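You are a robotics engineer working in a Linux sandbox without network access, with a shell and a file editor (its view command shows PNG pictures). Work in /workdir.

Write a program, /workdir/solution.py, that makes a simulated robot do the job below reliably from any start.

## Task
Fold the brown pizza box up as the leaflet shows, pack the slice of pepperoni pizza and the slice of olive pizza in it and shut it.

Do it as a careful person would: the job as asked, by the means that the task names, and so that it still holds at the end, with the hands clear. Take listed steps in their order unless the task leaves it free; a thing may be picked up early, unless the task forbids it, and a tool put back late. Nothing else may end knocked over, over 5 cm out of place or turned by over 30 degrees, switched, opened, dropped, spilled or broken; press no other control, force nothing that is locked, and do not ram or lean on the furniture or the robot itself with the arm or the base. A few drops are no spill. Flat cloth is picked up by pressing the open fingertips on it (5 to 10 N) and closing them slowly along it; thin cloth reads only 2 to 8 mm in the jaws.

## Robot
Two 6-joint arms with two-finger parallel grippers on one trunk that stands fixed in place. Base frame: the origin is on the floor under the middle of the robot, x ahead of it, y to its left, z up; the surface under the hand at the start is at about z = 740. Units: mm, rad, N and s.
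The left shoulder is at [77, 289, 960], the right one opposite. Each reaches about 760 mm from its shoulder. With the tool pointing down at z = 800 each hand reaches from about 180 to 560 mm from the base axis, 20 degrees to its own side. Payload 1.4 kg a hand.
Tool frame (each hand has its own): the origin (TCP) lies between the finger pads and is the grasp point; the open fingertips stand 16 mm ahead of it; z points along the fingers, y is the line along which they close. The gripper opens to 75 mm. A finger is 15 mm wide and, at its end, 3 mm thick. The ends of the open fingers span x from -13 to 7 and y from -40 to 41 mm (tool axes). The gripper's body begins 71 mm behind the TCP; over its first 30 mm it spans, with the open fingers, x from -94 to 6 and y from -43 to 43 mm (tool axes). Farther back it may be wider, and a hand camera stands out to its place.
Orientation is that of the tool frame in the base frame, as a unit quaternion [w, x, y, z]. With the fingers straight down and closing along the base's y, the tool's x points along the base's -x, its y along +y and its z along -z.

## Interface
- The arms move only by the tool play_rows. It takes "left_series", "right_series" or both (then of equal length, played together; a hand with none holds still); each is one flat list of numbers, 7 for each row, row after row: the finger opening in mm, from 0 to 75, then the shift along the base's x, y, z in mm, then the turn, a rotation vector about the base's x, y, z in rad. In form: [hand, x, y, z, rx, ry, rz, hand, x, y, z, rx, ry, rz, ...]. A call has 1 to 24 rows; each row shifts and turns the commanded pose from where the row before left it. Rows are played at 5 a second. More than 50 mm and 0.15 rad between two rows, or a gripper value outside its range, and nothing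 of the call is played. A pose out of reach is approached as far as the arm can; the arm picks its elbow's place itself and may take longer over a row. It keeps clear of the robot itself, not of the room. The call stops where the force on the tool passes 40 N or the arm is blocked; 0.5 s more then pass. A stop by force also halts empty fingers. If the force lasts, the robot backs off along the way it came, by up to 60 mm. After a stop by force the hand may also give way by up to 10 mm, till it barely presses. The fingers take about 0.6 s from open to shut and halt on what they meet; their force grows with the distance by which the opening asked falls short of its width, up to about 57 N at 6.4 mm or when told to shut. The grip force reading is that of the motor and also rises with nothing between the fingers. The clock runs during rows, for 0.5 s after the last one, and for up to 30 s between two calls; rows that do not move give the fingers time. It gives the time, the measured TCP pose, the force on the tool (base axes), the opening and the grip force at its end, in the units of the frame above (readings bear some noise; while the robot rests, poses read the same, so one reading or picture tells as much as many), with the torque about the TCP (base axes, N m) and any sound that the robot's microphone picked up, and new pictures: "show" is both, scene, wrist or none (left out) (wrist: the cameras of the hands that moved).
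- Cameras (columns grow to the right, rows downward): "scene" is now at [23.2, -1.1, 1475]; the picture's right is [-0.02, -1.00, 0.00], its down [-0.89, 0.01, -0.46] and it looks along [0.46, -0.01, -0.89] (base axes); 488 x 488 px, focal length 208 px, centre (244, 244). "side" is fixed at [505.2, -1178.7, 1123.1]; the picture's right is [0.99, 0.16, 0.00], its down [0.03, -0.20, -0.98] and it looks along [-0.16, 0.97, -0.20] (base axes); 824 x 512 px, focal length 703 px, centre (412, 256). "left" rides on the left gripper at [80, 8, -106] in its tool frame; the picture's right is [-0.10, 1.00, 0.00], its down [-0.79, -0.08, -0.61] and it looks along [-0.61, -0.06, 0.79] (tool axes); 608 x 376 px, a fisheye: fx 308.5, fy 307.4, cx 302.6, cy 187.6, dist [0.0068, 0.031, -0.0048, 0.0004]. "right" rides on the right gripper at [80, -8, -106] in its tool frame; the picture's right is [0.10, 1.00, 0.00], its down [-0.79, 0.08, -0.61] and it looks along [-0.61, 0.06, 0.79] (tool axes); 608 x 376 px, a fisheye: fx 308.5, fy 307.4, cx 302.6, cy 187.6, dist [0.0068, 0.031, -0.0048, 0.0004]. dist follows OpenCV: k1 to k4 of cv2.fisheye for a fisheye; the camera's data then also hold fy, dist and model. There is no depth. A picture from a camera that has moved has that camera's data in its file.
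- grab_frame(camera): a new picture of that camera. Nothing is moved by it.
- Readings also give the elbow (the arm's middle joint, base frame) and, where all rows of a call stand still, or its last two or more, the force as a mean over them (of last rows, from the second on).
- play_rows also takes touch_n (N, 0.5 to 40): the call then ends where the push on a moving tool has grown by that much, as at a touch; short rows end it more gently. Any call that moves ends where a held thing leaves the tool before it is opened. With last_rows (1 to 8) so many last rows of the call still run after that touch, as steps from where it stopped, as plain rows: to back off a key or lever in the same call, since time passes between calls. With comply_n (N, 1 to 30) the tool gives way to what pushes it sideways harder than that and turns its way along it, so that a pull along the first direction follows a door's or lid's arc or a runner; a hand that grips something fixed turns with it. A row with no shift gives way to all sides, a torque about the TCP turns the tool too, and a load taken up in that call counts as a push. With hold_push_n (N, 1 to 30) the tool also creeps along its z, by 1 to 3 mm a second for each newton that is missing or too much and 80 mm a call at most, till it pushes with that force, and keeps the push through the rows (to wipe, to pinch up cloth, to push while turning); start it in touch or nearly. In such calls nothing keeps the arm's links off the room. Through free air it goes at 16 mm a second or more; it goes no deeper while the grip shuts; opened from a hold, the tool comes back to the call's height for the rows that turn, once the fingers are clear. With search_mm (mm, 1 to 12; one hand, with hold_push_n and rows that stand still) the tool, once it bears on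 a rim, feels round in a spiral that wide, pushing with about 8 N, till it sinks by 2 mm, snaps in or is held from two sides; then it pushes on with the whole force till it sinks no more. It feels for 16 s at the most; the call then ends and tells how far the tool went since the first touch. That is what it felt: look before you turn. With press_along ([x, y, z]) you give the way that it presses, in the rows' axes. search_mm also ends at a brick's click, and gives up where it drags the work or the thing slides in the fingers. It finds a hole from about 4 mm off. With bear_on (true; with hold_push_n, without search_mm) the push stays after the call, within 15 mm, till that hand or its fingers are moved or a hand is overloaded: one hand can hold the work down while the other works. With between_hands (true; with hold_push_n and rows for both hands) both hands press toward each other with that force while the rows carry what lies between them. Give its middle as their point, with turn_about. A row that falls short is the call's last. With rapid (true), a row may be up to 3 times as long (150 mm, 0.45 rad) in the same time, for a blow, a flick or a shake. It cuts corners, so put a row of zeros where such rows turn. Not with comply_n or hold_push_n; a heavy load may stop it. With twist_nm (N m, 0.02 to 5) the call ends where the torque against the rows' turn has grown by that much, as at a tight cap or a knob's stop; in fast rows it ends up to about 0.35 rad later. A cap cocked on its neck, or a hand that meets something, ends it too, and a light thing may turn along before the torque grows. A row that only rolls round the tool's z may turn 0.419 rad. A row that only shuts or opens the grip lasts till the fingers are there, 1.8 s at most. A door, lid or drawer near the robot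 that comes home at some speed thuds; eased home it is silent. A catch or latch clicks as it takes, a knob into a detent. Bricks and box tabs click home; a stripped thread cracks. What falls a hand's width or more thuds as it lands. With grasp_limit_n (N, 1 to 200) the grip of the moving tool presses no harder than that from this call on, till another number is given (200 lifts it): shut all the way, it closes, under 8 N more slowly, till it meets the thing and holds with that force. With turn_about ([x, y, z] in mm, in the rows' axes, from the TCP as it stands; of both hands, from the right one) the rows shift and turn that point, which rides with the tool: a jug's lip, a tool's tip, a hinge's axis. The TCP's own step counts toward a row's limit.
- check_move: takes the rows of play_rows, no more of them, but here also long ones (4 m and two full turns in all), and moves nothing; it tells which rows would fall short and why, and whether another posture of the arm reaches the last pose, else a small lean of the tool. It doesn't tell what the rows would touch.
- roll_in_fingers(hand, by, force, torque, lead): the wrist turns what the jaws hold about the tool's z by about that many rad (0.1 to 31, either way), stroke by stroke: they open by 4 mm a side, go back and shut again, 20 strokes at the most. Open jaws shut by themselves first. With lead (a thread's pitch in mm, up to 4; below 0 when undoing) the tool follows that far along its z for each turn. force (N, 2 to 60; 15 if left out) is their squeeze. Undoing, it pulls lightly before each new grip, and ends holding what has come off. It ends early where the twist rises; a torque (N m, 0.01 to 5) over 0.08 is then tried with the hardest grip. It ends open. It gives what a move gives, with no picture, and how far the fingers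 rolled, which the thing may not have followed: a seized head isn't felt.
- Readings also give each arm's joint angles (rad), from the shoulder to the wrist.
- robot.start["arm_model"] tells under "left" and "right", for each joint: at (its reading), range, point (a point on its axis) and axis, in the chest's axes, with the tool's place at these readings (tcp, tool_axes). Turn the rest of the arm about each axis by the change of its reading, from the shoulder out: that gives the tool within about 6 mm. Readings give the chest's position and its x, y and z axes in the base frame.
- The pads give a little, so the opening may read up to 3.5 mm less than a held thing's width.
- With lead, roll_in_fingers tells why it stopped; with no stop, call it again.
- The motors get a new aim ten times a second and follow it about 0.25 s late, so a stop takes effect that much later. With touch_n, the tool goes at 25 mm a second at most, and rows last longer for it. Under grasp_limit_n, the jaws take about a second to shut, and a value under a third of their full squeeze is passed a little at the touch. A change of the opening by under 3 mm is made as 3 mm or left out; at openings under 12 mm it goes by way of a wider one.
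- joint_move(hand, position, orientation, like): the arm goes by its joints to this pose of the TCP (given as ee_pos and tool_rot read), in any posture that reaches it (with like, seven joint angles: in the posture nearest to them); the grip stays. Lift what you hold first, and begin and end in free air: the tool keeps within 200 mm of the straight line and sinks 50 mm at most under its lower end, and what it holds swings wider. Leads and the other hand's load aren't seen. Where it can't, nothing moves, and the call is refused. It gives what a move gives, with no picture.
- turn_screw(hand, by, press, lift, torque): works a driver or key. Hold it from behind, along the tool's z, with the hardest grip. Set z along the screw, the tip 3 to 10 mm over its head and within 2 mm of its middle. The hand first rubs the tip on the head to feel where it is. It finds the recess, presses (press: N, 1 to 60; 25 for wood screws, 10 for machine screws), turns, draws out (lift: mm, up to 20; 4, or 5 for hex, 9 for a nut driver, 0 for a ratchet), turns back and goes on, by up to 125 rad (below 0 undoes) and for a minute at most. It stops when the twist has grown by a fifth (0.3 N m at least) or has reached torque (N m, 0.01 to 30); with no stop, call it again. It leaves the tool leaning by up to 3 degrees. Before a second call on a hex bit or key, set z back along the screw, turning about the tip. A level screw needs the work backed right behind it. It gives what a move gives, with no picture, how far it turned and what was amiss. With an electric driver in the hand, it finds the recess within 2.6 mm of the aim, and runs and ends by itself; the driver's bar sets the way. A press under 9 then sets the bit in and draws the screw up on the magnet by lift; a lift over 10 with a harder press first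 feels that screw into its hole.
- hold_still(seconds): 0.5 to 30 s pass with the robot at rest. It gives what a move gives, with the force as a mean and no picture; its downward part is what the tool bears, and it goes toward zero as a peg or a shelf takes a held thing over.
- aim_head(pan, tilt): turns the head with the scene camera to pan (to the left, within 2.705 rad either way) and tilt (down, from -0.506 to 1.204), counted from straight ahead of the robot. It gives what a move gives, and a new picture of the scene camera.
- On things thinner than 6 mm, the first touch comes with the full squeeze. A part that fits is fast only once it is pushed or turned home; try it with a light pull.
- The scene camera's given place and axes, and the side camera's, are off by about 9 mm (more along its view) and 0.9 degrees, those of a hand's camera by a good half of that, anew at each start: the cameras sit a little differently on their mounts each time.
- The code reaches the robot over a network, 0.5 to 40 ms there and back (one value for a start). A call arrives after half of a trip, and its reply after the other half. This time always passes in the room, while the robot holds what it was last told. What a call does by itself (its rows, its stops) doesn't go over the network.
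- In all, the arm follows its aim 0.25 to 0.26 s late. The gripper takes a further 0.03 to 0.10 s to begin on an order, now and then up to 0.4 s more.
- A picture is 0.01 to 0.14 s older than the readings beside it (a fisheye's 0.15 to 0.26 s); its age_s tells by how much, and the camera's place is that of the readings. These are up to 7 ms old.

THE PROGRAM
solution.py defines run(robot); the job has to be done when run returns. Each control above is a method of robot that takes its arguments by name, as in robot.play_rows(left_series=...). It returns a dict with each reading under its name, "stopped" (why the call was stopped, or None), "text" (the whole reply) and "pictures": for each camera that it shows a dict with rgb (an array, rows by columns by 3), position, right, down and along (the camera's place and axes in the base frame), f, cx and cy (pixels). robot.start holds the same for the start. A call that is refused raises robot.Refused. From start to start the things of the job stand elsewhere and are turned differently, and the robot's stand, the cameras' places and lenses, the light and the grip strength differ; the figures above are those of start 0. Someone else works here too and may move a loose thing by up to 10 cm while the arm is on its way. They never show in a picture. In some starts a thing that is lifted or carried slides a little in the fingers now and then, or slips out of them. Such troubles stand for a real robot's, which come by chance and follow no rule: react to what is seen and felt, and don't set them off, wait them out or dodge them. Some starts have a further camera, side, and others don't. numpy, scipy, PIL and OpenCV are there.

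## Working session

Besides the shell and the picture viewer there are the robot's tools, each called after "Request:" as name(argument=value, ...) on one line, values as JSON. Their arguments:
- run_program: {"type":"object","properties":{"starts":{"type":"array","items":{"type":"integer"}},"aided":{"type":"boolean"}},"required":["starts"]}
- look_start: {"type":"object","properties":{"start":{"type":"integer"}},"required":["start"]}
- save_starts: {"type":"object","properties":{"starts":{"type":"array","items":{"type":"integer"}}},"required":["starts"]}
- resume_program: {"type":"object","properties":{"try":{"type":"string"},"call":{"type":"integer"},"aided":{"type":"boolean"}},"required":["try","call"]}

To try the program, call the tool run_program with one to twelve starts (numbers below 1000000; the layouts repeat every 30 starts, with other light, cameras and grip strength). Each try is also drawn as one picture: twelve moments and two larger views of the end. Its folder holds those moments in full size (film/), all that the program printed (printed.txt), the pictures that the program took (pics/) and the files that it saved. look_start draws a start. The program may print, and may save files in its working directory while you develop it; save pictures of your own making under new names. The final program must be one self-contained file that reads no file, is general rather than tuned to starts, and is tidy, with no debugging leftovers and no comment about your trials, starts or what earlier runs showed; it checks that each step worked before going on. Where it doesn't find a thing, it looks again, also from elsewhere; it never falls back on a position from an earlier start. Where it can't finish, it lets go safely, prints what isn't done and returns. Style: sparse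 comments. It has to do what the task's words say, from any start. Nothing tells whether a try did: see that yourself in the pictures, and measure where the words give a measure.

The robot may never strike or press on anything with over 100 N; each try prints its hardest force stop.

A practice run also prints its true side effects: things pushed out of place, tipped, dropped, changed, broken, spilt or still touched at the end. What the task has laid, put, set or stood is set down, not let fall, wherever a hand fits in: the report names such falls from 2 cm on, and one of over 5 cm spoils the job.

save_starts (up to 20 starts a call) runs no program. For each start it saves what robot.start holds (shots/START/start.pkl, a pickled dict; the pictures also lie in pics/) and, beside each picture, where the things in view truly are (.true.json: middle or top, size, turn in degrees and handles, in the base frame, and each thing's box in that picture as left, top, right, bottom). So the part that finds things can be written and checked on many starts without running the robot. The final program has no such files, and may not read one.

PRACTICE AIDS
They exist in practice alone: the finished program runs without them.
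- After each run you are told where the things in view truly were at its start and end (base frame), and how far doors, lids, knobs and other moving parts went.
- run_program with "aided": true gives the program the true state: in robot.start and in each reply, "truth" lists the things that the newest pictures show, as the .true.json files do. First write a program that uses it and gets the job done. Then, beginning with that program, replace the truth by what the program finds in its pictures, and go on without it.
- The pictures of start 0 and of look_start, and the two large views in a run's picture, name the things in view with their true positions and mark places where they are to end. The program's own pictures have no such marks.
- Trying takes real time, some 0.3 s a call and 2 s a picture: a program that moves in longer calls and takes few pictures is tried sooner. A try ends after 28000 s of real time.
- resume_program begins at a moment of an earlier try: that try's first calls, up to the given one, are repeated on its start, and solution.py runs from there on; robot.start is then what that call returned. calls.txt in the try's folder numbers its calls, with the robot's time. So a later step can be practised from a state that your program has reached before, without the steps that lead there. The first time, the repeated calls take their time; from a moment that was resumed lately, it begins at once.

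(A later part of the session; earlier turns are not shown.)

Request:
run_program(starts=[264,265,266,267,268,269,270,271,272,273,274,275])

```text
start 264: the program ran to its end; ended at 1809 s after 842 calls; force stops 0; side effects: none; picture: runs/124_start264/film.png
truly, at the start (base frame, mm): brown pizza box middle [340.0, 199.0, 741.0], turned 7.0 degrees; slice of pepperoni pizza middle [507.0, -149.0, 761.0], turned -82.0 degrees; brown pizza box inside top [339.0, 201.0, 743.0], turned 7.0 degrees; slice of olive pizza middle [472.0, -48.0, 761.0], turned 100.0 degrees; brown pizza box right side middle [449.0, 213.0, 741.0], turned to 0.0 degrees (shut 90.0, open 0.0); brown pizza box front wall middle [353.0, 85.0, 741.0], turned to -0.0 degrees (shut 90.0, open 0.0); brown pizza box left side middle [230.0, 186.0, 741.0], turned to 0.0 degrees (shut 90.0, open 0.0); brown pizza box back wall middle [326.0, 314.0, 741.0], turned to -0.0 degrees (shut 90.0, open 0.0); brown pizza box wall top middle [357.0, 57.0, 741.0], turned to -0.0 degrees (shut 90.0, open 0.0); brown pizza box right front ear middle [463.0, 96.0, 741.0], turned to -0.0 degrees (shut 90.0, open 0.0); brown pizza box left front ear middle [244.0, 70.0, 741.0], turned to -0.0 degrees (shut 90.0, open 0.0); brown pizza box right back ear middle [436.0, 327.0, 741.0], turned to 0.0 degrees (shut 90.0, open 0.0); brown pizza box inner wall middle [360.0, 31.0, 741.0], turned to 0.0 degrees (shut 90.0, open 0.0); brown pizza box left back ear middle [216.0, 301.0, 741.0], turned to 0.0 degrees (shut 90.0, open 0.0); brown pizza box lid middle [313.0, 424.0, 741.0], turned to 0.0 degrees (shut 90.0, open 0.0); brown pizza box right lid wing middle [412.0, 439.0, 741.0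], turned to 0.0 degrees (shut 90.0, open 0.0)
truly, at the end (base frame, mm): brown pizza box middle [312.0, 127.0, 741.0], turned 3.0 degrees; slice of pepperoni pizza middle [347.0, 139.0, 752.0], turned 33.0 degrees; brown pizza box inside top [312.0, 129.0, 743.0], turned 3.0 degrees; slice of olive pizza middle [310.0, 91.0, 752.0], turned 63.0 degrees; brown pizza box left back ear middle [249.0, 213.0, 766.0], turned to 89.5 degrees (shut 90.0, open 0.0); brown pizza box back wall middle [308.0, 220.0, 766.0], turned to 87.5 degrees (shut 90.0, open 0.0); brown pizza box right back ear middle [368.0, 218.0, 766.0], turned to 89.5 degrees (shut 90.0, open 0.0); brown pizza box lid middle [312.0, 134.0, 786.0], turned to 94.6 degrees (shut 90.0, open 0.0); brown pizza box left lid wing middle [232.0, 128.0, 767.0], turned to 93.7 degrees (shut 90.0, open 0.0); brown pizza box left side middle [226.0, 123.0, 766.0], turned to 89.6 degrees (shut 90.0, open 0.0); brown pizza box right lid wing middle [394.0, 136.0, 767.0], turned to 90.2 degrees (shut 90.0, open 0.0); brown pizza box right side middle [399.0, 131.0, 766.0], turned to 89.6 degrees (shut 90.0, open 0.0)
truly, parts that move: brown pizza box right side turns from 90 (shut) to 0 (open) degrees: 0 at the start, 0 to 136.7 on the way, 89.6 at the end; brown pizza box front wall turns from 90 (shut) to 0 (open) degrees: -0 at the start, -0 to 91 on the way, 89.4 at the end; brown pizza box left side turns from 90 (shut) to 0 (open) degrees: 0 at the start, 0 to 133.5 on the way, 89.6 at the end; brown pizza box back wall turns from 90 (shut) to 0 (open) degrees: -0 at the start, -0.9 to 90.5 on the way, 87.5 at the end; brown pizza box wall top turns from 90 (shut) to 0 (open) degrees: -0 at the start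, -0.3 to 97.2 on the way, 89.4 at the end; brown pizza box right front ear turns from 90 (shut) to 0 (open) degrees: -0 at the start, -4 to 167.9 on the way, 89.6 at the end; brown pizza box left front ear turns from 90 (shut) to 0 (open) degrees: -0 at the start, -0 to 172 on the way, 89.6 at the end; brown pizza box right back ear turns from 90 (shut) to 0 (open) degrees: 0 at the start, -4 to 169.5 on the way, 89.5 at the end
Trouble: the slice hangs loose
Trouble: the slice hangs loose
Trouble: stopped in row 5 (right hand): the held thing left the tool; the commanded pose is now the measured one
The box is folded, packed and shut.

start 265: the program ran to its end; ended at 1621 s after 777 calls; force stops 0; side effects: none; picture: runs/124_start265/film.png
truly, at the start (base frame, mm): brown pizza box middle [401.0, 110.0, 741.0], turned -9.0 degrees; slice of pepperoni pizza middle [339.0, -191.0, 761.0], turned 108.0 degrees; brown pizza box inside top [401.0, 112.0, 743.0], turned -9.0 degrees; slice of olive pizza middle [390.0, -285.0, 761.0], turned -70.0 degrees; brown pizza box left side middle [292.0, 128.0, 741.0], turned to 0.0 degrees (shut 90.0, open 0.0); brown pizza box left front ear middle [273.0, 12.0, 741.0], turned to -0.0 degrees (shut 90.0, open 0.0); brown pizza box front wall middle [382.0, -4.0, 741.0], turned to -0.0 degrees (shut 90.0, open 0.0); brown pizza box left back ear middle [311.0, 242.0, 741.0], turned to 0.0 degrees (shut 90.0, open 0.0); brown pizza box wall top middle [377.0, -31.0, 741.0], turned to -0.0 degrees (shut 90.0, open 0.0); brown pizza box back wall middle [420.0, 224.0, 741.0], turned to -0.0 degrees (shut 90.0, open 0.0); brown pizza box inner wall middle [373.0, -58.0, 741.0], turned to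 0.0 degrees (shut 90.0, open 0.0); brown pizza box right side middle [510.0, 92.0, 741.0], turned to 0.0 degrees (shut 90.0, open 0.0); brown pizza box right front ear middle [491.0, -24.0, 741.0], turned to -0.0 degrees (shut 90.0, open 0.0); brown pizza box right back ear middle [529.0, 206.0, 741.0], turned to 0.0 degrees (shut 90.0, open 0.0); brown pizza box left lid wing middle [339.0, 353.0, 741.0], turned to 0.0 degrees (shut 90.0, open 0.0); brown pizza box lid middle [438.0, 333.0, 741.0], turned to 0.0 degrees (shut 90.0, open 0.0)
truly, at the end (base frame, mm): brown pizza box middle [362.0, 64.0, 741.0], turned 7.0 degrees; slice of pepperoni pizza middle [329.0, 49.0, 752.0], turned -143.0 degrees; brown pizza box inside top [362.0, 66.0, 743.0], turned 7.0 degrees; slice of olive pizza middle [401.0, 70.0, 752.0], turned 38.0 degrees; wooden serving board middle [365.0, -238.0, 746.0], turned -152.0 degrees; brown pizza box left back ear middle [292.0, 145.0, 766.0], turned to 89.5 degrees (shut 90.0, open 0.0); brown pizza box back wall middle [351.0, 156.0, 766.0], turned to 87.5 degrees (shut 90.0, open 0.0); brown pizza box right back ear middle [411.0, 159.0, 766.0], turned to 89.4 degrees (shut 90.0, open 0.0)
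truly, parts that move: brown pizza box left side turns from 90 (shut) to 0 (open) degrees: 0 at the start, 0 to 131.9 on the way, 89.5 at the end; brown pizza box left front ear turns from 90 (shut) to 0 (open) degrees: -0 at the start, -0 to 167.4 on the way, 89.6 at the end; brown pizza box front wall turns from 90 (shut) to 0 (open) degrees: -0 at the start, -0 to 91.1 on the way, 89.4 at the end; brown pizza box left back ear turns from 90 (shut) to 0 (open) degrees: 0 at the start, 0 to 172 on the way, 89.5 at the end; brown pizza box wall top turns from 90 (shut) to 0 (open) degrees: -0 at the start, -0.1 to 98.2 on the way, 89.1 at the end; brown pizza box back wall turns from 90 (shut) to 0 (open) degrees: -0 at the start, -0.9 to 90.5 on the way, 87.5 at the end; brown pizza box inner wall turns from 90 (shut) to 0 (open) degrees: 0 at the start, 0 to 109.7 on the way, 90 at the end; brown pizza box right side turns from 90 (shut) to 0 (open) degrees: 0 at the start, 0 to 138 on the way, 89.7 at the end
The box is folded, packed and shut.

start 266: the program ran to its end; ended at 1794 s after 809 calls; force stops 0; side effects: none; picture: runs/124_start266/film.png
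truly, at the start (base frame, mm): brown pizza box middle [371.0, 133.0, 741.0], turned -3.0 degrees; slice of pepperoni pizza middle [511.0, -207.0, 761.0], turned -36.0 degrees; brown pizza box inside top [372.0, 135.0, 743.0], turned -3.0 degrees; slice of olive pizza middle [414.0, -161.0, 761.0], turned 146.0 degrees; brown pizza box front wall middle [366.0, 18.0, 741.0], turned to -0.0 degrees (shut 90.0, open 0.0); brown pizza box left side middle [261.0, 139.0, 741.0], turned to 0.0 degrees (shut 90.0, open 0.0); brown pizza box left front ear middle [256.0, 21.0, 741.0], turned to -0.0 degrees (shut 90.0, open 0.0); brown pizza box wall top middle [365.0, -10.0, 741.0], turned to -0.0 degrees (shut 90.0, open 0.0); brown pizza box inner wall middle [364.0, -36.0, 741.0], turned to 0.0 degrees (shut 90.0, open 0.0); brown pizza box right side middle [482.0, 128.0, 741.0], turned to 0.0 degrees (shut 90.0, open 0.0); brown pizza box right front ear middle [476.0, 11.0, 741.0], turned to -0.0 degrees (shut 90.0, open 0.0); brown pizza box back wall middle [377.0, 249.0, 741.0], turned to -0.0 degrees (shut 90.0, open 0.0); brown pizza box left back ear middle [266.0, 254.0, 741.0], turned to 0.0 degrees (shut 90.0, open 0.0); brown pizza box right back ear middle [487.0, 243.0, 741.0], turned to 0.0 degrees (shut 90.0, open 0.0); brown pizza box lid middle [382.0, 359.0, 741.0], turned to 0.0 degrees (shut 90.0, open 0.0); brown pizza box left lid wing middle [281.0, 367.0, 741.0], turned to 0.0 degrees (shut 90.0, open 0.0)
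truly, at the end (base frame, mm): brown pizza box middle [328.0, 118.0, 741.0], turned 2.0 degrees; slice of pepperoni pizza middle [368.0, 130.0, 752.0], turned 33.0 degrees; brown pizza box inside top [328.0, 120.0, 743.0], turned 2.0 degrees; slice of olive pizza middle [325.0, 82.0, 752.0], turned 63.0 degrees; brown pizza box left back ear middle [266.0, 204.0, 766.0], turned to 89.4 degrees (shut 90.0, open 0.0); brown pizza box back wall middle [325.0, 210.0, 766.0], turned to 87.5 degrees (shut 90.0, open 0.0); brown pizza box right back ear middle [385.0, 208.0, 766.0], turned to 89.7 degrees (shut 90.0, open 0.0); brown pizza box lid middle [328.0, 125.0, 786.0], turned to 94.7 degrees (shut 90.0, open 0.0); brown pizza box left lid wing middle [247.0, 120.0, 767.0], turned to 93.7 degrees (shut 90.0, open 0.0); brown pizza box left side middle [242.0, 115.0, 766.0], turned to 89.6 degrees (shut 90.0, open 0.0); wooden serving board middle [462.0, -184.0, 746.0], turned 64.0 degrees
truly, parts that move: brown pizza box front wall turns from 90 (shut) to 0 (open) degrees: -0 at the start, -0 to 91.4 on the way, 89.4 at the end; brown pizza box left side turns from 90 (shut) to 0 (open) degrees: 0 at the start, 0 to 137.1 on the way, 89.6 at the end; brown pizza box left front ear turns from 90 (shut) to 0 (open) degrees: -0 at the start, -4.8 to 172 on the way, 89.6 at the end; brown pizza box wall top turns from 90 (shut) to 0 (open) degrees: -0 at the start, -0.3 to 98.4 on the way, 90.9 at the end; brown pizza box inner wall turns from 90 (shut) to 0 (open) degrees: 0 at the start, 0 to 101.9 on the way, 88.2 at the end; brown pizza box right side turns from 90 (shut) to 0 (open) degrees: 0 at the start, 0 to 138.9 on the way, 89.6 at the end; brown pizza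 box right front ear turns from 90 (shut) to 0 (open) degrees: -0 at the start, -7.6 to 167.4 on the way, 89.6 at the end; brown pizza box back wall turns from 90 (shut) to 0 (open) degrees: -0 at the start, -0.7 to 90.5 on the way, 87.5 at the end
The box is folded, packed and shut.

start 267: the program ran to its end; ended at 1616 s after 734 calls; force stops 0; side effects: slice of pepperoni pizza was let fall 5 cm into its place; picture: runs/124_start267/film.png
truly, at the start (base frame, mm): brown pizza box middle [375.0, 116.0, 741.0], turned 14.0 degrees; slice of pepperoni pizza middle [649.0, -202.0, 761.0], turned 0.0 degrees; brown pizza box inside top [375.0, 118.0, 743.0], turned 14.0 degrees; slice of olive pizza middle [544.0, -220.0, 761.0], turned -178.0 degrees; brown pizza box left side middle [268.0, 90.0, 741.0], turned to 0.0 degrees (shut 90.0, open 0.0); brown pizza box left back ear middle [241.0, 202.0, 741.0], turned to 0.0 degrees (shut 90.0, open 0.0); brown pizza box left front ear middle [295.0, -24.0, 741.0], turned to -0.0 degrees (shut 90.0, open 0.0); brown pizza box back wall middle [348.0, 229.0, 741.0], turned to -0.0 degrees (shut 90.0, open 0.0); brown pizza box front wall middle [402.0, 4.0, 741.0], turned to -0.0 degrees (shut 90.0, open 0.0); brown pizza box wall top middle [409.0, -23.0, 741.0], turned to -0.0 degrees (shut 90.0, open 0.0); brown pizza box right side middle [483.0, 142.0, 741.0], turned to 0.0 degrees (shut 90.0, open 0.0); brown pizza box inner wall middle [415.0, -49.0, 741.0], turned to 0.0 degrees (shut 90.0, open 0.0); brown pizza box right back ear middle [455.0, 254.0, 741.0], turned to 0.0 degrees (shut 90.0, open 0.0); brown pizza box right front ear middle [510.0, 28.0, 741.0], turned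 to -0.0 degrees (shut 90.0, open 0.0); brown pizza box left lid wing middle [223.0, 315.0, 741.0], turned to 0.0 degrees (shut 90.0, open 0.0); brown pizza box lid middle [322.0, 336.0, 741.0], turned to 0.0 degrees (shut 90.0, open 0.0)
truly, at the end (base frame, mm): brown pizza box middle [360.0, 100.0, 741.0], turned -7.0 degrees; slice of pepperoni pizza middle [397.0, 110.0, 752.0], turned 24.0 degrees; brown pizza box inside top [361.0, 102.0, 743.0], turned -7.0 degrees; slice of olive pizza middle [328.0, 93.0, 752.0], turned -156.0 degrees; brown pizza box left back ear middle [312.0, 195.0, 766.0], turned to 89.4 degrees (shut 90.0, open 0.0); brown pizza box back wall middle [372.0, 192.0, 766.0], turned to 87.5 degrees (shut 90.0, open 0.0); brown pizza box right back ear middle [431.0, 181.0, 766.0], turned to 89.4 degrees (shut 90.0, open 0.0); brown pizza box left lid wing middle [280.0, 115.0, 767.0], turned to 92.1 degrees (shut 90.0, open 0.0); brown pizza box left side middle [274.0, 111.0, 766.0], turned to 89.6 degrees (shut 90.0, open 0.0); brown pizza box lid middle [361.0, 107.0, 786.0], turned to 94.7 degrees (shut 90.0, open 0.0)
truly, parts that move: brown pizza box left side turns from 90 (shut) to 0 (open) degrees: 0 at the start, 0 to 137 on the way, 89.6 at the end; brown pizza box left back ear turns from 90 (shut) to 0 (open) degrees: 0 at the start, -4.5 to 172 on the way, 89.4 at the end; brown pizza box left front ear turns from 90 (shut) to 0 (open) degrees: -0 at the start, -4.5 to 172 on the way, 89.6 at the end; brown pizza box back wall turns from 90 (shut) to 0 (open) degrees: -0 at the start, -0.9 to 90.5 on the way, 87.5 at the end; brown pizza box front wall turns from 90 (shut) to 0 (open) degrees: -0 at the start, -0.3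 to 90.9 on the way, 89.4 at the end; brown pizza box wall top turns from 90 (shut) to 0 (open) degrees: -0 at the start, -0.3 to 97.7 on the way, 90.4 at the end; brown pizza box right side turns from 90 (shut) to 0 (open) degrees: 0 at the start, 0 to 137.5 on the way, 89.6 at the end; brown pizza box inner wall turns from 90 (shut) to 0 (open) degrees: 0 at the start, 0 to 108.4 on the way, 88.8 at the end
Trouble: stopped in row 14 (right hand): the held thing left the tool; the commanded pose is now the measured one
The box is folded, packed and shut.

start 268: the program ran to its end; ended at 1863 s after 834 calls; force stops 0; side effects: none; picture: runs/124_start268/film.png
truly, at the start (base frame, mm): brown pizza box middle [394.0, 239.0, 741.0], turned 26.0 degrees; slice of pepperoni pizza middle [422.0, -131.0, 761.0], turned -159.0 degrees; brown pizza box inside top [394.0, 241.0, 743.0], turned 26.0 degrees; slice of olive pizza middle [513.0, -75.0, 761.0], turned 23.0 degrees; brown pizza box left side middle [295.0, 191.0, 741.0], turned to 0.0 degrees (shut 90.0, open 0.0); brown pizza box left front ear middle [346.0, 85.0, 741.0], turned to -0.0 degrees (shut 90.0, open 0.0); brown pizza box left back ear middle [244.0, 294.0, 741.0], turned to 0.0 degrees (shut 90.0, open 0.0); brown pizza box front wall middle [445.0, 135.0, 741.0], turned to -0.0 degrees (shut 90.0, open 0.0); brown pizza box wall top middle [457.0, 110.0, 741.0], turned to -0.0 degrees (shut 90.0, open 0.0); brown pizza box back wall middle [344.0, 343.0, 741.0], turned to -0.0 degrees (shut 90.0, open 0.0); brown pizza box inner wall middle [469.0, 86.0, 741.0], turned to 0.0 degrees (shut 90.0, open 0.0); brown pizza box right side middle [494.0, 288.0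, 741.0], turned to -0.0 degrees (shut 90.0, open 0.0); brown pizza box left lid wing middle [203.0, 401.0, 741.0], turned to 0.0 degrees (shut 90.0, open 0.0); brown pizza box right front ear middle [545.0, 182.0, 741.0], turned to -0.0 degrees (shut 90.0, open 0.0); brown pizza box right back ear middle [443.0, 391.0, 741.0], turned to 0.0 degrees (shut 90.0, open 0.0); brown pizza box lid middle [295.0, 442.0, 741.0], turned to -0.0 degrees (shut 90.0, open 0.0)
truly, at the end (base frame, mm): brown pizza box middle [374.0, 88.0, 741.0], turned 2.0 degrees; slice of pepperoni pizza middle [379.0, 129.0, 752.0], turned -116.0 degrees; brown pizza box inside top [374.0, 89.0, 743.0], turned 2.0 degrees; slice of olive pizza middle [373.0, 53.0, 752.0], turned 63.0 degrees; brown pizza box left back ear middle [311.0, 174.0, 766.0], turned to 89.4 degrees (shut 90.0, open 0.0); brown pizza box back wall middle [370.0, 180.0, 766.0], turned to 87.6 degrees (shut 90.0, open 0.0); brown pizza box right back ear middle [430.0, 178.0, 765.0], turned to 89.4 degrees (shut 90.0, open 0.0)
truly, parts that move: brown pizza box left side turns from 90 (shut) to 0 (open) degrees: 0 at the start, 0 to 129.4 on the way, 89.6 at the end; brown pizza box left front ear turns from 90 (shut) to 0 (open) degrees: -0 at the start, -0 to 172 on the way, 89.6 at the end; brown pizza box left back ear turns from 90 (shut) to 0 (open) degrees: 0 at the start, 0 to 172 on the way, 89.4 at the end; brown pizza box front wall turns from 90 (shut) to 0 (open) degrees: -0 at the start, -0.1 to 91.2 on the way, 89.4 at the end; brown pizza box wall top turns from 90 (shut) to 0 (open) degrees: -0 at the start, -0.2 to 98.1 on the way, 89.8 at the end; brown pizza box back wall turns from 90 (shut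) to 0 (open) degrees: -0 at the start, -0.6 to 90.5 on the way, 87.6 at the end; brown pizza box inner wall turns from 90 (shut) to 0 (open) degrees: 0 at the start, 0 to 108.1 on the way, 89.3 at the end; brown pizza box right side turns from 90 (shut) to 0 (open) degrees: -0 at the start, -0 to 137.2 on the way, 90 at the end
The box is folded, packed and shut.

start 269: the program ran to its end; ended at 1528 s after 670 calls; force stops 0; side effects: none; picture: runs/124_start269/film.png
truly, at the start (base frame, mm): brown pizza box middle [416.0, 128.0, 741.0], turned 34.0 degrees; slice of pepperoni pizza middle [379.0, -212.0, 761.0], turned 155.0 degrees; brown pizza box inside top [415.0, 129.0, 743.0], turned 34.0 degrees; slice of olive pizza middle [482.0, -239.0, 761.0], turned -23.0 degrees; brown pizza box left side middle [324.0, 66.0, 741.0], turned to 0.0 degrees (shut 90.0, open 0.0); brown pizza box left back ear middle [260.0, 161.0, 741.0], turned to 0.0 degrees (shut 90.0, open 0.0); brown pizza box back wall middle [351.0, 224.0, 741.0], turned to -0.0 degrees (shut 90.0, open 0.0); wooden serving board middle [430.0, -225.0, 746.0], turned -105.0 degrees; brown pizza box left front ear middle [391.0, -31.0, 741.0], turned to -0.0 degrees (shut 90.0, open 0.0); brown pizza box left lid wing middle [204.0, 261.0, 741.0], turned to 0.0 degrees (shut 90.0, open 0.0); brown pizza box front wall middle [481.0, 32.0, 741.0], turned to -0.0 degrees (shut 90.0, open 0.0); brown pizza box lid middle [289.0, 315.0, 741.0], turned to 0.0 degrees (shut 90.0, open 0.0); brown pizza box right side middle [507.0, 190.0, 741.0], turned to 0.0 degrees (shut 90.0, open 0.0); brown pizza box wall top middle [496.0, 9.0, 741.0], turned to -0.0 degrees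 (shut 90.0, open 0.0); brown pizza box right back ear middle [443.0, 285.0, 741.0], turned to 0.0 degrees (shut 90.0, open 0.0); brown pizza box inner wall middle [512.0, -13.0, 741.0], turned to 0.0 degrees (shut 90.0, open 0.0)
truly, at the end (base frame, mm): brown pizza box middle [356.0, 88.0, 741.0], turned 13.0 degrees; slice of pepperoni pizza middle [326.0, 70.0, 752.0], turned -136.0 degrees; brown pizza box inside top [356.0, 89.0, 743.0], turned 13.0 degrees; slice of olive pizza middle [394.0, 96.0, 752.0], turned 44.0 degrees; brown pizza box back wall middle [335.0, 178.0, 766.0], turned to 87.5 degrees (shut 90.0, open 0.0); brown pizza box left back ear middle [278.0, 160.0, 766.0], turned to 89.5 degrees (shut 90.0, open 0.0); brown pizza box right back ear middle [394.0, 187.0, 765.0], turned to 89.4 degrees (shut 90.0, open 0.0); wooden serving board middle [430.0, -225.0, 746.0], turned -105.0 degrees; brown pizza box lid middle [355.0, 95.0, 786.0], turned to 94.7 degrees (shut 90.0, open 0.0)
truly, parts that move: brown pizza box left side turns from 90 (shut) to 0 (open) degrees: 0 at the start, 0 to 135.8 on the way, 89.6 at the end; brown pizza box left back ear turns from 90 (shut) to 0 (open) degrees: 0 at the start, -2.6 to 171.9 on the way, 89.5 at the end; brown pizza box back wall turns from 90 (shut) to 0 (open) degrees: -0 at the start, -1 to 90.5 on the way, 87.5 at the end; brown pizza box left front ear turns from 90 (shut) to 0 (open) degrees: -0 at the start, -2.6 to 171.3 on the way, 89.6 at the end; brown pizza box left lid wing turns from 90 (shut) to 0 (open) degrees: 0 at the start, 0 to 172 on the way, 91.7 at the end; brown pizza box front wall turns from 90 (shut) to 0 (open) degrees: -0 at the start, -0.1 to 90.9 on the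 way, 89.4 at the end; brown pizza box lid turns from 90 (shut) to 0 (open) degrees: 0 at the start, -5.8 to 94.7 on the way, 94.7 at the end; brown pizza box right side turns from 90 (shut) to 0 (open) degrees: 0 at the start, 0 to 139.3 on the way, 90.3 at the end
The box is folded, packed and shut.

start 270: the program ran to its end; ended at 1756 s after 794 calls; force stops 0; side effects: none; picture: runs/124_start270/film.png
truly, at the start (base frame, mm): brown pizza box middle [296.0, 130.0, 741.0], turned 28.0 degrees; slice of pepperoni pizza middle [340.0, -265.0, 761.0], turned -134.0 degrees; brown pizza box inside top [295.0, 132.0, 743.0], turned 28.0 degrees; slice of olive pizza middle [399.0, -175.0, 761.0], turned 48.0 degrees; brown pizza box left front ear middle [252.0, -25.0, 741.0], turned to -0.0 degrees (shut 90.0, open 0.0); brown pizza box inner wall middle [375.0, -21.0, 741.0], turned to 0.0 degrees (shut 90.0, open 0.0); brown pizza box right side middle [394.0, 181.0, 741.0], turned to 0.0 degrees (shut 90.0, open 0.0); brown pizza box wall top middle [362.0, 3.0, 741.0], turned to -0.0 degrees (shut 90.0, open 0.0); brown pizza box front wall middle [349.0, 27.0, 741.0], turned to -0.0 degrees (shut 90.0, open 0.0); brown pizza box back wall middle [242.0, 233.0, 741.0], turned to -0.0 degrees (shut 90.0, open 0.0); brown pizza box left side middle [198.0, 79.0, 741.0], turned to 0.0 degrees (shut 90.0, open 0.0); wooden serving board middle [370.0, -220.0, 746.0], turned -34.0 degrees; brown pizza box right front ear middle [448.0, 77.0, 741.0], turned to -0.0 degrees (shut 90.0, open 0.0); brown pizza box right back ear middle [341.0, 283.0, 741.0], turned to 0.0 degrees (shut 90.0, open 0.0); brown pizza box left back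 ear middle [145.0, 181.0, 741.0], turned to 0.0 degrees (shut 90.0, open 0.0); brown pizza box lid middle [191.0, 331.0, 741.0], turned to -0.0 degrees (shut 90.0, open 0.0)
truly, at the end (base frame, mm): brown pizza box middle [327.0, 104.0, 741.0], turned 2.0 degrees; slice of pepperoni pizza middle [368.0, 116.0, 752.0], turned 31.0 degrees; brown pizza box inside top [327.0, 106.0, 743.0], turned 2.0 degrees; slice of olive pizza middle [323.0, 67.0, 752.0], turned 62.0 degrees; brown pizza box left back ear middle [265.0, 191.0, 766.0], turned to 89.5 degrees (shut 90.0, open 0.0); brown pizza box back wall middle [325.0, 197.0, 766.0], turned to 87.5 degrees (shut 90.0, open 0.0); wooden serving board middle [370.0, -220.0, 746.0], turned -34.0 degrees; brown pizza box right back ear middle [384.0, 194.0, 765.0], turned to 89.4 degrees (shut 90.0, open 0.0); brown pizza box lid middle [327.0, 111.0, 786.0], turned to 94.6 degrees (shut 90.0, open 0.0); brown pizza box left lid wing middle [246.0, 106.0, 767.0], turned to 91.3 degrees (shut 90.0, open 0.0); brown pizza box left side middle [241.0, 102.0, 766.0], turned to 89.6 degrees (shut 90.0, open 0.0)
truly, parts that move: brown pizza box left front ear turns from 90 (shut) to 0 (open) degrees: -0 at the start, -0 to 172 on the way, 89.6 at the end; brown pizza box inner wall turns from 90 (shut) to 0 (open) degrees: 0 at the start, 0 to 108.4 on the way, 89.1 at the end; brown pizza box right side turns from 90 (shut) to 0 (open) degrees: 0 at the start, 0 to 137.9 on the way, 90.1 at the end; brown pizza box wall top turns from 90 (shut) to 0 (open) degrees: -0 at the start, -0.3 to 98.3 on the way, 90 at the end; brown pizza box front wall turns from 90 (shut) to 0 (open) degrees: -0 at the start, -0.1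 to 91.3 on the way, 89.4 at the end; brown pizza box back wall turns from 90 (shut) to 0 (open) degrees: -0 at the start, -0.6 to 90.5 on the way, 87.5 at the end; brown pizza box left side turns from 90 (shut) to 0 (open) degrees: 0 at the start, 0 to 134 on the way, 89.6 at the end; brown pizza box right front ear turns from 90 (shut) to 0 (open) degrees: -0 at the start, -6.4 to 161.1 on the way, 89.6 at the end
The box is folded, packed and shut.

start 271: the program ran to its end; ended at 1441 s after 658 calls; force stops 0; side effects: none; picture: runs/124_start271/film.png
truly, at the start (base frame, mm): brown pizza box middle [390.0, 182.0, 741.0], turned 36.0 degrees; slice of pepperoni pizza middle [536.0, -94.0, 761.0], turned 62.0 degrees; brown pizza box inside top [389.0, 183.0, 743.0], turned 36.0 degrees; slice of olive pizza middle [505.0, -196.0, 761.0], turned -116.0 degrees; brown pizza box left side middle [300.0, 117.0, 741.0], turned to 0.0 degrees (shut 90.0, open 0.0); brown pizza box back wall middle [322.0, 276.0, 741.0], turned to -0.0 degrees (shut 90.0, open 0.0); brown pizza box left back ear middle [233.0, 211.0, 741.0], turned to 0.0 degrees (shut 90.0, open 0.0); brown pizza box front wall middle [457.0, 88.0, 741.0], turned to -0.0 degrees (shut 90.0, open 0.0); brown pizza box right side middle [480.0, 246.0, 741.0], turned to 0.0 degrees (shut 90.0, open 0.0); brown pizza box left front ear middle [368.0, 22.0, 741.0], turned to -0.0 degrees (shut 90.0, open 0.0); brown pizza box wall top middle [473.0, 65.0, 741.0], turned to -0.0 degrees (shut 90.0, open 0.0); brown pizza box right back ear middle [412.0, 340.0, 741.0], turned to 0.0 degrees (shut 90.0, open 0.0); brown pizza box inner wall middle [489.0, 43.0, 741.0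], turned to -0.0 degrees (shut 90.0, open 0.0); brown pizza box right front ear middle [548.0, 151.0, 741.0], turned to -0.0 degrees (shut 90.0, open 0.0); brown pizza box lid middle [258.0, 366.0, 741.0], turned to -0.0 degrees (shut 90.0, open 0.0); brown pizza box left lid wing middle [174.0, 309.0, 741.0], turned to 0.0 degrees (shut 90.0, open 0.0)
truly, at the end (base frame, mm): brown pizza box middle [348.0, 168.0, 741.0], turned -9.0 degrees; slice of pepperoni pizza middle [378.0, 151.0, 752.0], turned 169.0 degrees; brown pizza box inside top [348.0, 170.0, 743.0], turned -9.0 degrees; slice of olive pizza middle [325.0, 177.0, 752.0], turned -8.0 degrees; brown pizza box left back ear middle [304.0, 265.0, 766.0], turned to 89.4 degrees (shut 90.0, open 0.0); brown pizza box back wall middle [363.0, 259.0, 766.0], turned to 87.5 degrees (shut 90.0, open 0.0); brown pizza box left lid wing middle [269.0, 186.0, 767.0], turned to 93.5 degrees (shut 90.0, open 0.0); brown pizza box left side middle [263.0, 182.0, 766.0], turned to 89.6 degrees (shut 90.0, open 0.0); brown pizza box right back ear middle [421.0, 246.0, 765.0], turned to 89.4 degrees (shut 90.0, open 0.0); brown pizza box lid middle [349.0, 175.0, 786.0], turned to 94.7 degrees (shut 90.0, open 0.0); brown pizza box right lid wing middle [430.0, 159.0, 767.0], turned to 90.4 degrees (shut 90.0, open 0.0); brown pizza box right side middle [433.0, 154.0, 766.0], turned to 90.3 degrees (shut 90.0, open 0.0); brown pizza box left front ear middle [277.0, 90.0, 766.0], turned to 89.6 degrees (shut 90.0, open 0.0)
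truly, parts that move: brown pizza box left side turns from 90 (shut) to 0 (open) degrees: 0 at the start, 0 to 138.5 on the way, 89.6 at the end; brown pizza box back wall turns from 90 (shut) to 0 (open) degrees: -0 at the start, -0.5 to 90.5 on the way, 87.5 at the end; brown pizza box left back ear turns from 90 (shut) to 0 (open) degrees: 0 at the start, -6.4 to 172 on the way, 89.4 at the end; brown pizza box front wall turns from 90 (shut) to 0 (open) degrees: -0 at the start, -0 to 91.1 on the way, 89.4 at the end; brown pizza box right side turns from 90 (shut) to 0 (open) degrees: 0 at the start, 0 to 139.3 on the way, 90.3 at the end; brown pizza box left front ear turns from 90 (shut) to 0 (open) degrees: -0 at the start, -6.4 to 172 on the way, 89.6 at the end; brown pizza box wall top turns from 90 (shut) to 0 (open) degrees: -0 at the start, -0.2 to 90.9 on the way, 89.4 at the end; brown pizza box right back ear turns from 90 (shut) to 0 (open) degrees: 0 at the start, -9.3 to 172 on the way, 89.4 at the end
The box is folded, packed and shut.

start 272: the program ran to its end; ended at 1599 s after 778 calls; force stops 0; side effects: none; picture: runs/124_start272/film.png
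truly, at the start (base frame, mm): brown pizza box middle [449.0, 195.0, 741.0], turned 1.0 degrees; slice of pepperoni pizza middle [573.0, -222.0, 761.0], turned -144.0 degrees; brown pizza box inside top [449.0, 196.0, 743.0], turned 1.0 degrees; slice of olive pizza middle [647.0, -144.0, 761.0], turned 38.0 degrees; brown pizza box left lid wing middle [344.0, 422.0, 741.0], turned to 0.0 degrees (shut 90.0, open 0.0); brown pizza box lid flap middle [442.0, 527.0, 741.0], turned to 0.0 degrees (shut 90.0, open 0.0); brown pizza box lid middle [444.0, 421.0, 741.0], turned to 0.0 degrees (shut 90.0, open 0.0); brown pizza box left back ear middle [336.0, 308.0, 741.0], turned to 0.0 degrees (shut 90.0, open 0.0); brown pizza box right lid wing middle [545.0, 426.0, 741.0], turned to 0.0 degrees (shut 90.0, open 0.0); brown pizza box back wall middle [447.0, 310.0, 741.0], turned to -0.0 degrees (shut 90.0, open 0.0); brown pizza box right back ear middle [557.0, 312.0, 741.0], turned to 0.0 degrees (shut 90.0, open 0.0); brown pizza box left side middle [338.0, 192.0, 741.0], turned to 0.0 degrees (shut 90.0, open 0.0)
truly, at the end (base frame, mm): brown pizza box middle [392.0, 109.0, 741.0], turned -16.0 degrees; slice of pepperoni pizza middle [364.0, 133.0, 752.0], turned -46.0 degrees; brown pizza box inside top [392.0, 110.0, 743.0], turned -16.0 degrees; slice of olive pizza middle [422.0, 92.0, 752.0], turned 134.0 degrees; brown pizza box left back ear middle [359.0, 210.0, 766.0], turned to 89.4 degrees (shut 90.0, open 0.0); brown pizza box back wall middle [417.0, 198.0, 766.0], turned to 87.5 degrees (shut 90.0, open 0.0); brown pizza box left lid wing middle [315.0, 135.0, 767.0], turned to 92.9 degrees (shut 90.0, open 0.0); brown pizza box left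 side middle [308.0, 132.0, 766.0], turned to 89.6 degrees (shut 90.0, open 0.0)
truly, parts that move: brown pizza box left lid wing turns from 90 (shut) to 0 (open) degrees: 0 at the start, 0 to 172 on the way, 92.9 at the end; brown pizza box lid flap turns from 90 (shut) to 0 (open) degrees: 0 at the start, 0 to 108.8 on the way, 85 at the end; brown pizza box lid turns from 90 (shut) to 0 (open) degrees: 0 at the start, -6.9 to 94.7 on the way, 94.7 at the end; brown pizza box left back ear turns from 90 (shut) to 0 (open) degrees: 0 at the start, 0 to 172 on the way, 89.4 at the end; brown pizza box right lid wing turns from 90 (shut) to 0 (open) degrees: 0 at the start, 0 to 172 on the way, 90.2 at the end; brown pizza box back wall turns from 90 (shut) to 0 (open) degrees: -0 at the start, -0.6 to 90.5 on the way, 87.5 at the end; brown pizza box right back ear turns from 90 (shut) to 0 (open) degrees: 0 at the start, -6.4 to 172 on the way, 89.4 at the end; brown pizza box left side turns from 90 (shut) to 0 (open) degrees: 0 at the start, 0 to 132 on the way, 89.6 at the end
Trouble: the slice hangs loose
Trouble: stopped in row 5 (right hand): the held thing left the tool; the commanded pose is now the measured one
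The box is folded, packed and shut.

start 273: the program ran to its end; ended at 1813 s after 780 calls; force stops 0; side effects: none; picture: runs/124_start273/film.png
truly, at the start (base frame, mm): brown pizza box middle [422.0, 230.0, 741.0], turned -5.0 degrees; slice of pepperoni pizza middle [421.0, -167.0, 761.0], turned -48.0 degrees; brown pizza box inside top [422.0, 232.0, 743.0], turned -5.0 degrees; slice of olive pizza middle [337.0, -101.0, 761.0], turned 134.0 degrees; brown pizza box left front ear middle [301.0, 124.0, 741.0], turned to -0.0 degrees (shut 90.0, open 0.0); brown pizza box left side middle [312.0, 241.0, 741.0], turned to 0.0 degrees (shut 90.0, open 0.0); brown pizza box front wall middle [411.0, 115.0, 741.0], turned to -0.0 degrees (shut 90.0, open 0.0); brown pizza box wall top middle [409.0, 88.0, 741.0], turned to -0.0 degrees (shut 90.0, open 0.0); brown pizza box inner wall middle [406.0, 61.0, 741.0], turned to 0.0 degrees (shut 90.0, open 0.0); brown pizza box left back ear middle [323.0, 355.0, 741.0], turned to 0.0 degrees (shut 90.0, open 0.0); brown pizza box back wall middle [433.0, 346.0, 741.0], turned to -0.0 degrees (shut 90.0, open 0.0); brown pizza box right front ear middle [521.0, 103.0, 741.0], turned to -0.0 degrees (shut 90.0, open 0.0); brown pizza box right side middle [532.0, 220.0, 741.0], turned to 0.0 degrees (shut 90.0, open 0.0); wooden serving board middle [379.0, -134.0, 746.0], turned 52.0 degrees; brown pizza box left lid wing middle [343.0, 468.0, 741.0], turned to 0.0 degrees (shut 90.0, open 0.0); brown pizza box right back ear middle [543.0, 335.0, 741.0], turned to 0.0 degrees (shut 90.0, open 0.0)
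truly, at the end (base frame, mm): brown pizza box middle [298.0, 108.0, 741.0], turned 5.0 degrees; slice of pepperoni pizza middle [331.0, 129.0, 752.0], turned 36.0 degrees; brown pizza box inside top [298.0, 110.0, 743.0], turned 5.0 degrees; slice of olive pizza middle [265.0, 98.0, 752.0], turned -145.0 degrees; brown pizza box back wall middle [290.0, 201.0, 766.0], turned to 87.5 degrees (shut 90.0, open 0.0); brown pizza box left back ear middle [231.0, 191.0, 766.0], turned to 89.5 degrees (shut 90.0, open 0.0); brown pizza box right back ear middle [349.0, 202.0, 765.0], turned to 89.4 degrees (shut 90.0, open 0.0); brown pizza box lid middle [298.0, 115.0, 786.0], turned to 94.7 degrees (shut 90.0, open 0.0); brown pizza box left lid wing middle [217.0, 105.0, 767.0], turned to 92.9 degrees (shut 90.0, open 0.0); brown pizza box left side middle [212.0, 100.0, 766.0], turned to 89.6 degrees (shut 90.0, open 0.0); brown pizza box right lid wing middle [379.0, 121.0, 767.0], turned to 90.5 degrees (shut 90.0, open 0.0); wooden serving board middle [379.0, -134.0, 746.0], turned 52.0 degrees; brown pizza box right side middle [385.0, 117.0, 766.0], turned to 90.1 degrees (shut 90.0, open 0.0)
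truly, parts that move: brown pizza box left front ear turns from 90 (shut) to 0 (open) degrees: -0 at the start, -0 to 172 on the way, 89.6 at the end; brown pizza box left side turns from 90 (shut) to 0 (open) degrees: 0 at the start, 0 to 132.5 on the way, 89.6 at the end; brown pizza box front wall turns from 90 (shut) to 0 (open) degrees: -0 at the start, -0.4 to 90.8 on the way, 89.4 at the end; brown pizza box wall top turns from 90 (shut) to 0 (open) degrees: -0 at the start, -0.2 to 97.7 on the way, 89.3 at the end; brown pizza box inner wall turns from 90 (shut) to 0 (open) degrees: 0 at the start, 0 to 108.7 on the way, 89.8 at the end; brown pizza box left back ear turns from 90 (shut) to 0 (open) degrees: 0 at the start, 0 to 172 on the way, 89.5 at the end; brown pizza box back wall turns from 90 (shut) to 0 (open) degrees: -0 at the start, -0.4 to 90.5 on the way, 87.5 at the end; brown pizza box right front ear turns from 90 (shut) to 0 (open) degrees: -0 at the start, -4.3 to 170.9 on the way, 89.6 at the end
The box is folded, packed and shut.

start 274: the program ran to its end; ended at 1668 s after 747 calls; force stops 0; side effects: none; picture: runs/124_start274/film.png
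truly, at the start (base frame, mm): brown pizza box middle [374.0, 93.0, 741.0], turned -25.0 degrees; slice of pepperoni pizza middle [311.0, -330.0, 761.0], turned -107.0 degrees; brown pizza box inside top [375.0, 95.0, 743.0], turned -25.0 degrees; slice of olive pizza middle [323.0, -224.0, 761.0], turned 75.0 degrees; wooden serving board middle [317.0, -277.0, 746.0], turned -7.0 degrees; brown pizza box left side middle [274.0, 141.0, 741.0], turned to 0.0 degrees (shut 90.0, open 0.0); brown pizza box front wall middle [324.0, -11.0, 741.0], turned to -0.0 degrees (shut 90.0, open 0.0); brown pizza box left front ear middle [224.0, 35.0, 741.0], turned to -0.0 degrees (shut 90.0, open 0.0); brown pizza box wall top middle [312.0, -36.0, 741.0], turned to -0.0 degrees (shut 90.0, open 0.0); brown pizza box inner wall middle [301.0, -60.0, 741.0], turned to 0.0 degrees (shut 90.0, open 0.0); brown pizza box right side middle [474.0, 46.0, 741.0], turned to 0.0 degrees (shut 90.0, open 0.0); brown pizza box back wall middle [424.0, 198.0, 741.0], turned to -0.0 degrees (shut 90.0, open 0.0); brown pizza box left back ear middle [324.0, 245.0, 741.0], turned to 0.0 degrees (shut 90.0, open 0.0); brown pizza box right front ear middle [423.0, -60.0, 741.0], turned to -0.0 degrees (shut 90.0, open 0.0); brown pizza box right back ear middle [523.0, 150.0, 741.0], turned to 0.0 degrees (shut 90.0, open 0.0); brown pizza box lid middle [471.0, 298.0, 741.0], turned to 0.0 degrees (shut 90.0, open 0.0)
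truly, at the end (base frame, mm): brown pizza box middle [400.0, 65.0, 741.0], turned -4.0 degrees; slice of pepperoni pizza middle [379.0, 73.0, 752.0], turned -5.0 degrees; brown pizza box inside top [400.0, 67.0, 743.0], turned -4.0 degrees; slice of olive pizza middle [432.0, 50.0, 752.0], turned 177.0 degrees; wooden serving board middle [317.0, -277.0, 746.0], turned -7.0 degrees; brown pizza box left back ear middle [347.0, 157.0, 766.0], turned to 89.4 degrees (shut 90.0, open 0.0); brown pizza box back wall middle [407.0, 157.0, 766.0], turned to 87.5 degrees (shut 90.0, open 0.0)
truly, parts that move: brown pizza box left side turns from 90 (shut) to 0 (open) degrees: 0 at the start, 0 to 134.7 on the way, 89.5 at the end; brown pizza box front wall turns from 90 (shut) to 0 (open) degrees: -0 at the start, -0 to 90.9 on the way, 89.4 at the end; brown pizza box left front ear turns from 90 (shut) to 0 (open) degrees: -0 at the start, -0.9 to 167.4 on the way, 89.6 at the end; brown pizza box wall top turns from 90 (shut) to 0 (open) degrees: -0 at the start, -0.1 to 97.6 on the way, 89.5 at the end; brown pizza box inner wall turns from 90 (shut) to 0 (open) degrees: 0 at the start, 0 to 110.3 on the way, 89.7 at the end; brown pizza box right side turns from 90 (shut) to 0 (open) degrees: 0 at the start, 0 to 137.1 on the way, 89.5 at the end; brown pizza box back wall turns from 90 (shut) to 0 (open) degrees: -0 at the start, -0.4 to 90.5 on the way, 87.5 at the end; brown pizza box left back ear turns from 90 (shut) to 0 (open) degrees: 0 at the start, -0.9 to 171.5 on the way, 89.4 at the end
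Trouble: the crease doesn't take
Trouble: stopped in row 8 (right hand): the held thing left the tool; the commanded pose is now the measured one
Trouble: stopped in row 4 (right hand): the held thing left the tool; the commanded pose is now the measured one
The box is folded, packed and shut.

start 275: the program ran to its end; ended at 1747 s after 818 calls; force stops 1, the hardest at 40 N; side effects: none; picture: runs/124_start275/film.png
truly, at the start (base frame, mm): brown pizza box middle [442.0, 63.0, 741.0], turned -17.0 degrees; slice of pepperoni pizza middle [369.0, -365.0, 761.0], turned -105.0 degrees; brown pizza box inside top [443.0, 64.0, 743.0], turned -17.0 degrees; slice of olive pizza middle [377.0, -258.0, 761.0], turned 77.0 degrees; brown pizza box left lid wing middle [413.0, 312.0, 741.0], turned to 0.0 degrees (shut 90.0, open 0.0); wooden serving board middle [373.0, -312.0, 746.0], turned -5.0 degrees; brown pizza box left back ear middle [371.0, 205.0, 741.0], turned to 0.0 degrees (shut 90.0, open 0.0); brown pizza box lid flap middle [540.0, 380.0, 741.0], turned to 0.0 degrees (shut 90.0, open 0.0); brown pizza box lid middle [509.0, 279.0, 741.0], turned to 0.0 degrees (shut 90.0, open 0.0); brown pizza box inner wall middle [393.0, -100.0, 741.0], turned to 0.0 degrees (shut 90.0, open 0.0); brown pizza box wall top middle [400.0, -74.0, 741.0], turned to -0.0 degrees (shut 90.0, open 0.0); brown pizza box front wall middle [409.0, -48.0, 741.0], turned to -0.0 degrees (shut 90.0, open 0.0); brown pizza box back wall middle [476.0, 173.0, 741.0], turned to -0.0 degrees (shut 90.0, open 0.0); brown pizza box left front ear middle [302.0, -17.0, 741.0], turned to -0.0 degrees (shut 90.0, open 0.0); brown pizza box left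 side middle [337.0, 95.0, 741.0], turned to 0.0 degrees (shut 90.0, open 0.0); brown pizza box right front ear middle [514.0, -82.0, 741.0], turned to -0.0 degrees (shut 90.0, open 0.0)
truly, at the end (base frame, mm): brown pizza box middle [383.0, 59.0, 741.0], turned -2.0 degrees; slice of pepperoni pizza middle [424.0, 63.0, 752.0], turned 30.0 degrees; brown pizza box inside top [384.0, 61.0, 743.0], turned -2.0 degrees; slice of olive pizza middle [350.0, 48.0, 752.0], turned -150.0 degrees; wooden serving board middle [373.0, -312.0, 746.0], turned -5.0 degrees; brown pizza box left back ear middle [327.0, 149.0, 766.0], turned to 89.4 degrees (shut 90.0, open 0.0); brown pizza box back wall middle [387.0, 151.0, 766.0], turned to 87.5 degrees (shut 90.0, open 0.0)
truly, parts that move: brown pizza box left lid wing turns from 90 (shut) to 0 (open) degrees: 0 at the start, 0 to 172 on the way, 89.8 at the end; brown pizza box left back ear turns from 90 (shut) to 0 (open) degrees: 0 at the start, -0.2 to 172 on the way, 89.4 at the end; brown pizza box lid flap turns from 90 (shut) to 0 (open) degrees: 0 at the start, 0 to 115.8 on the way, 85 at the end; brown pizza box lid turns from 90 (shut) to 0 (open) degrees: 0 at the start, -8 to 94.7 on the way, 94.7 at the end; brown pizza box inner wall turns from 90 (shut) to 0 (open) degrees: 0 at the start, 0 to 109.7 on the way, 88.4 at the end; brown pizza box wall top turns from 90 (shut) to 0 (open) degrees: -0 at the start, -0.3 to 98.4 on the way, 90.7 at the end; brown pizza box front wall turns from 90 (shut) to 0 (open) degrees: -0 at the start, -0.3 to 91 on the way, 89.4 at the end; brown pizza box back wall turns from 90 (shut) to 0 (open) degrees: -0 at the start, -0.3 to 90.5 on the way, 87.5 at the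 end
Trouble: stopped in row 7 (left hand): the force on the tool passed its limit at 40 N (the readings are from after the stop); the commanded pose is now the measured one
Trouble: stopped in row 6 (right hand): the held thing left the tool; the commanded pose is now the measured one
Trouble: the slice has moved
The box is folded, packed and shut.
```

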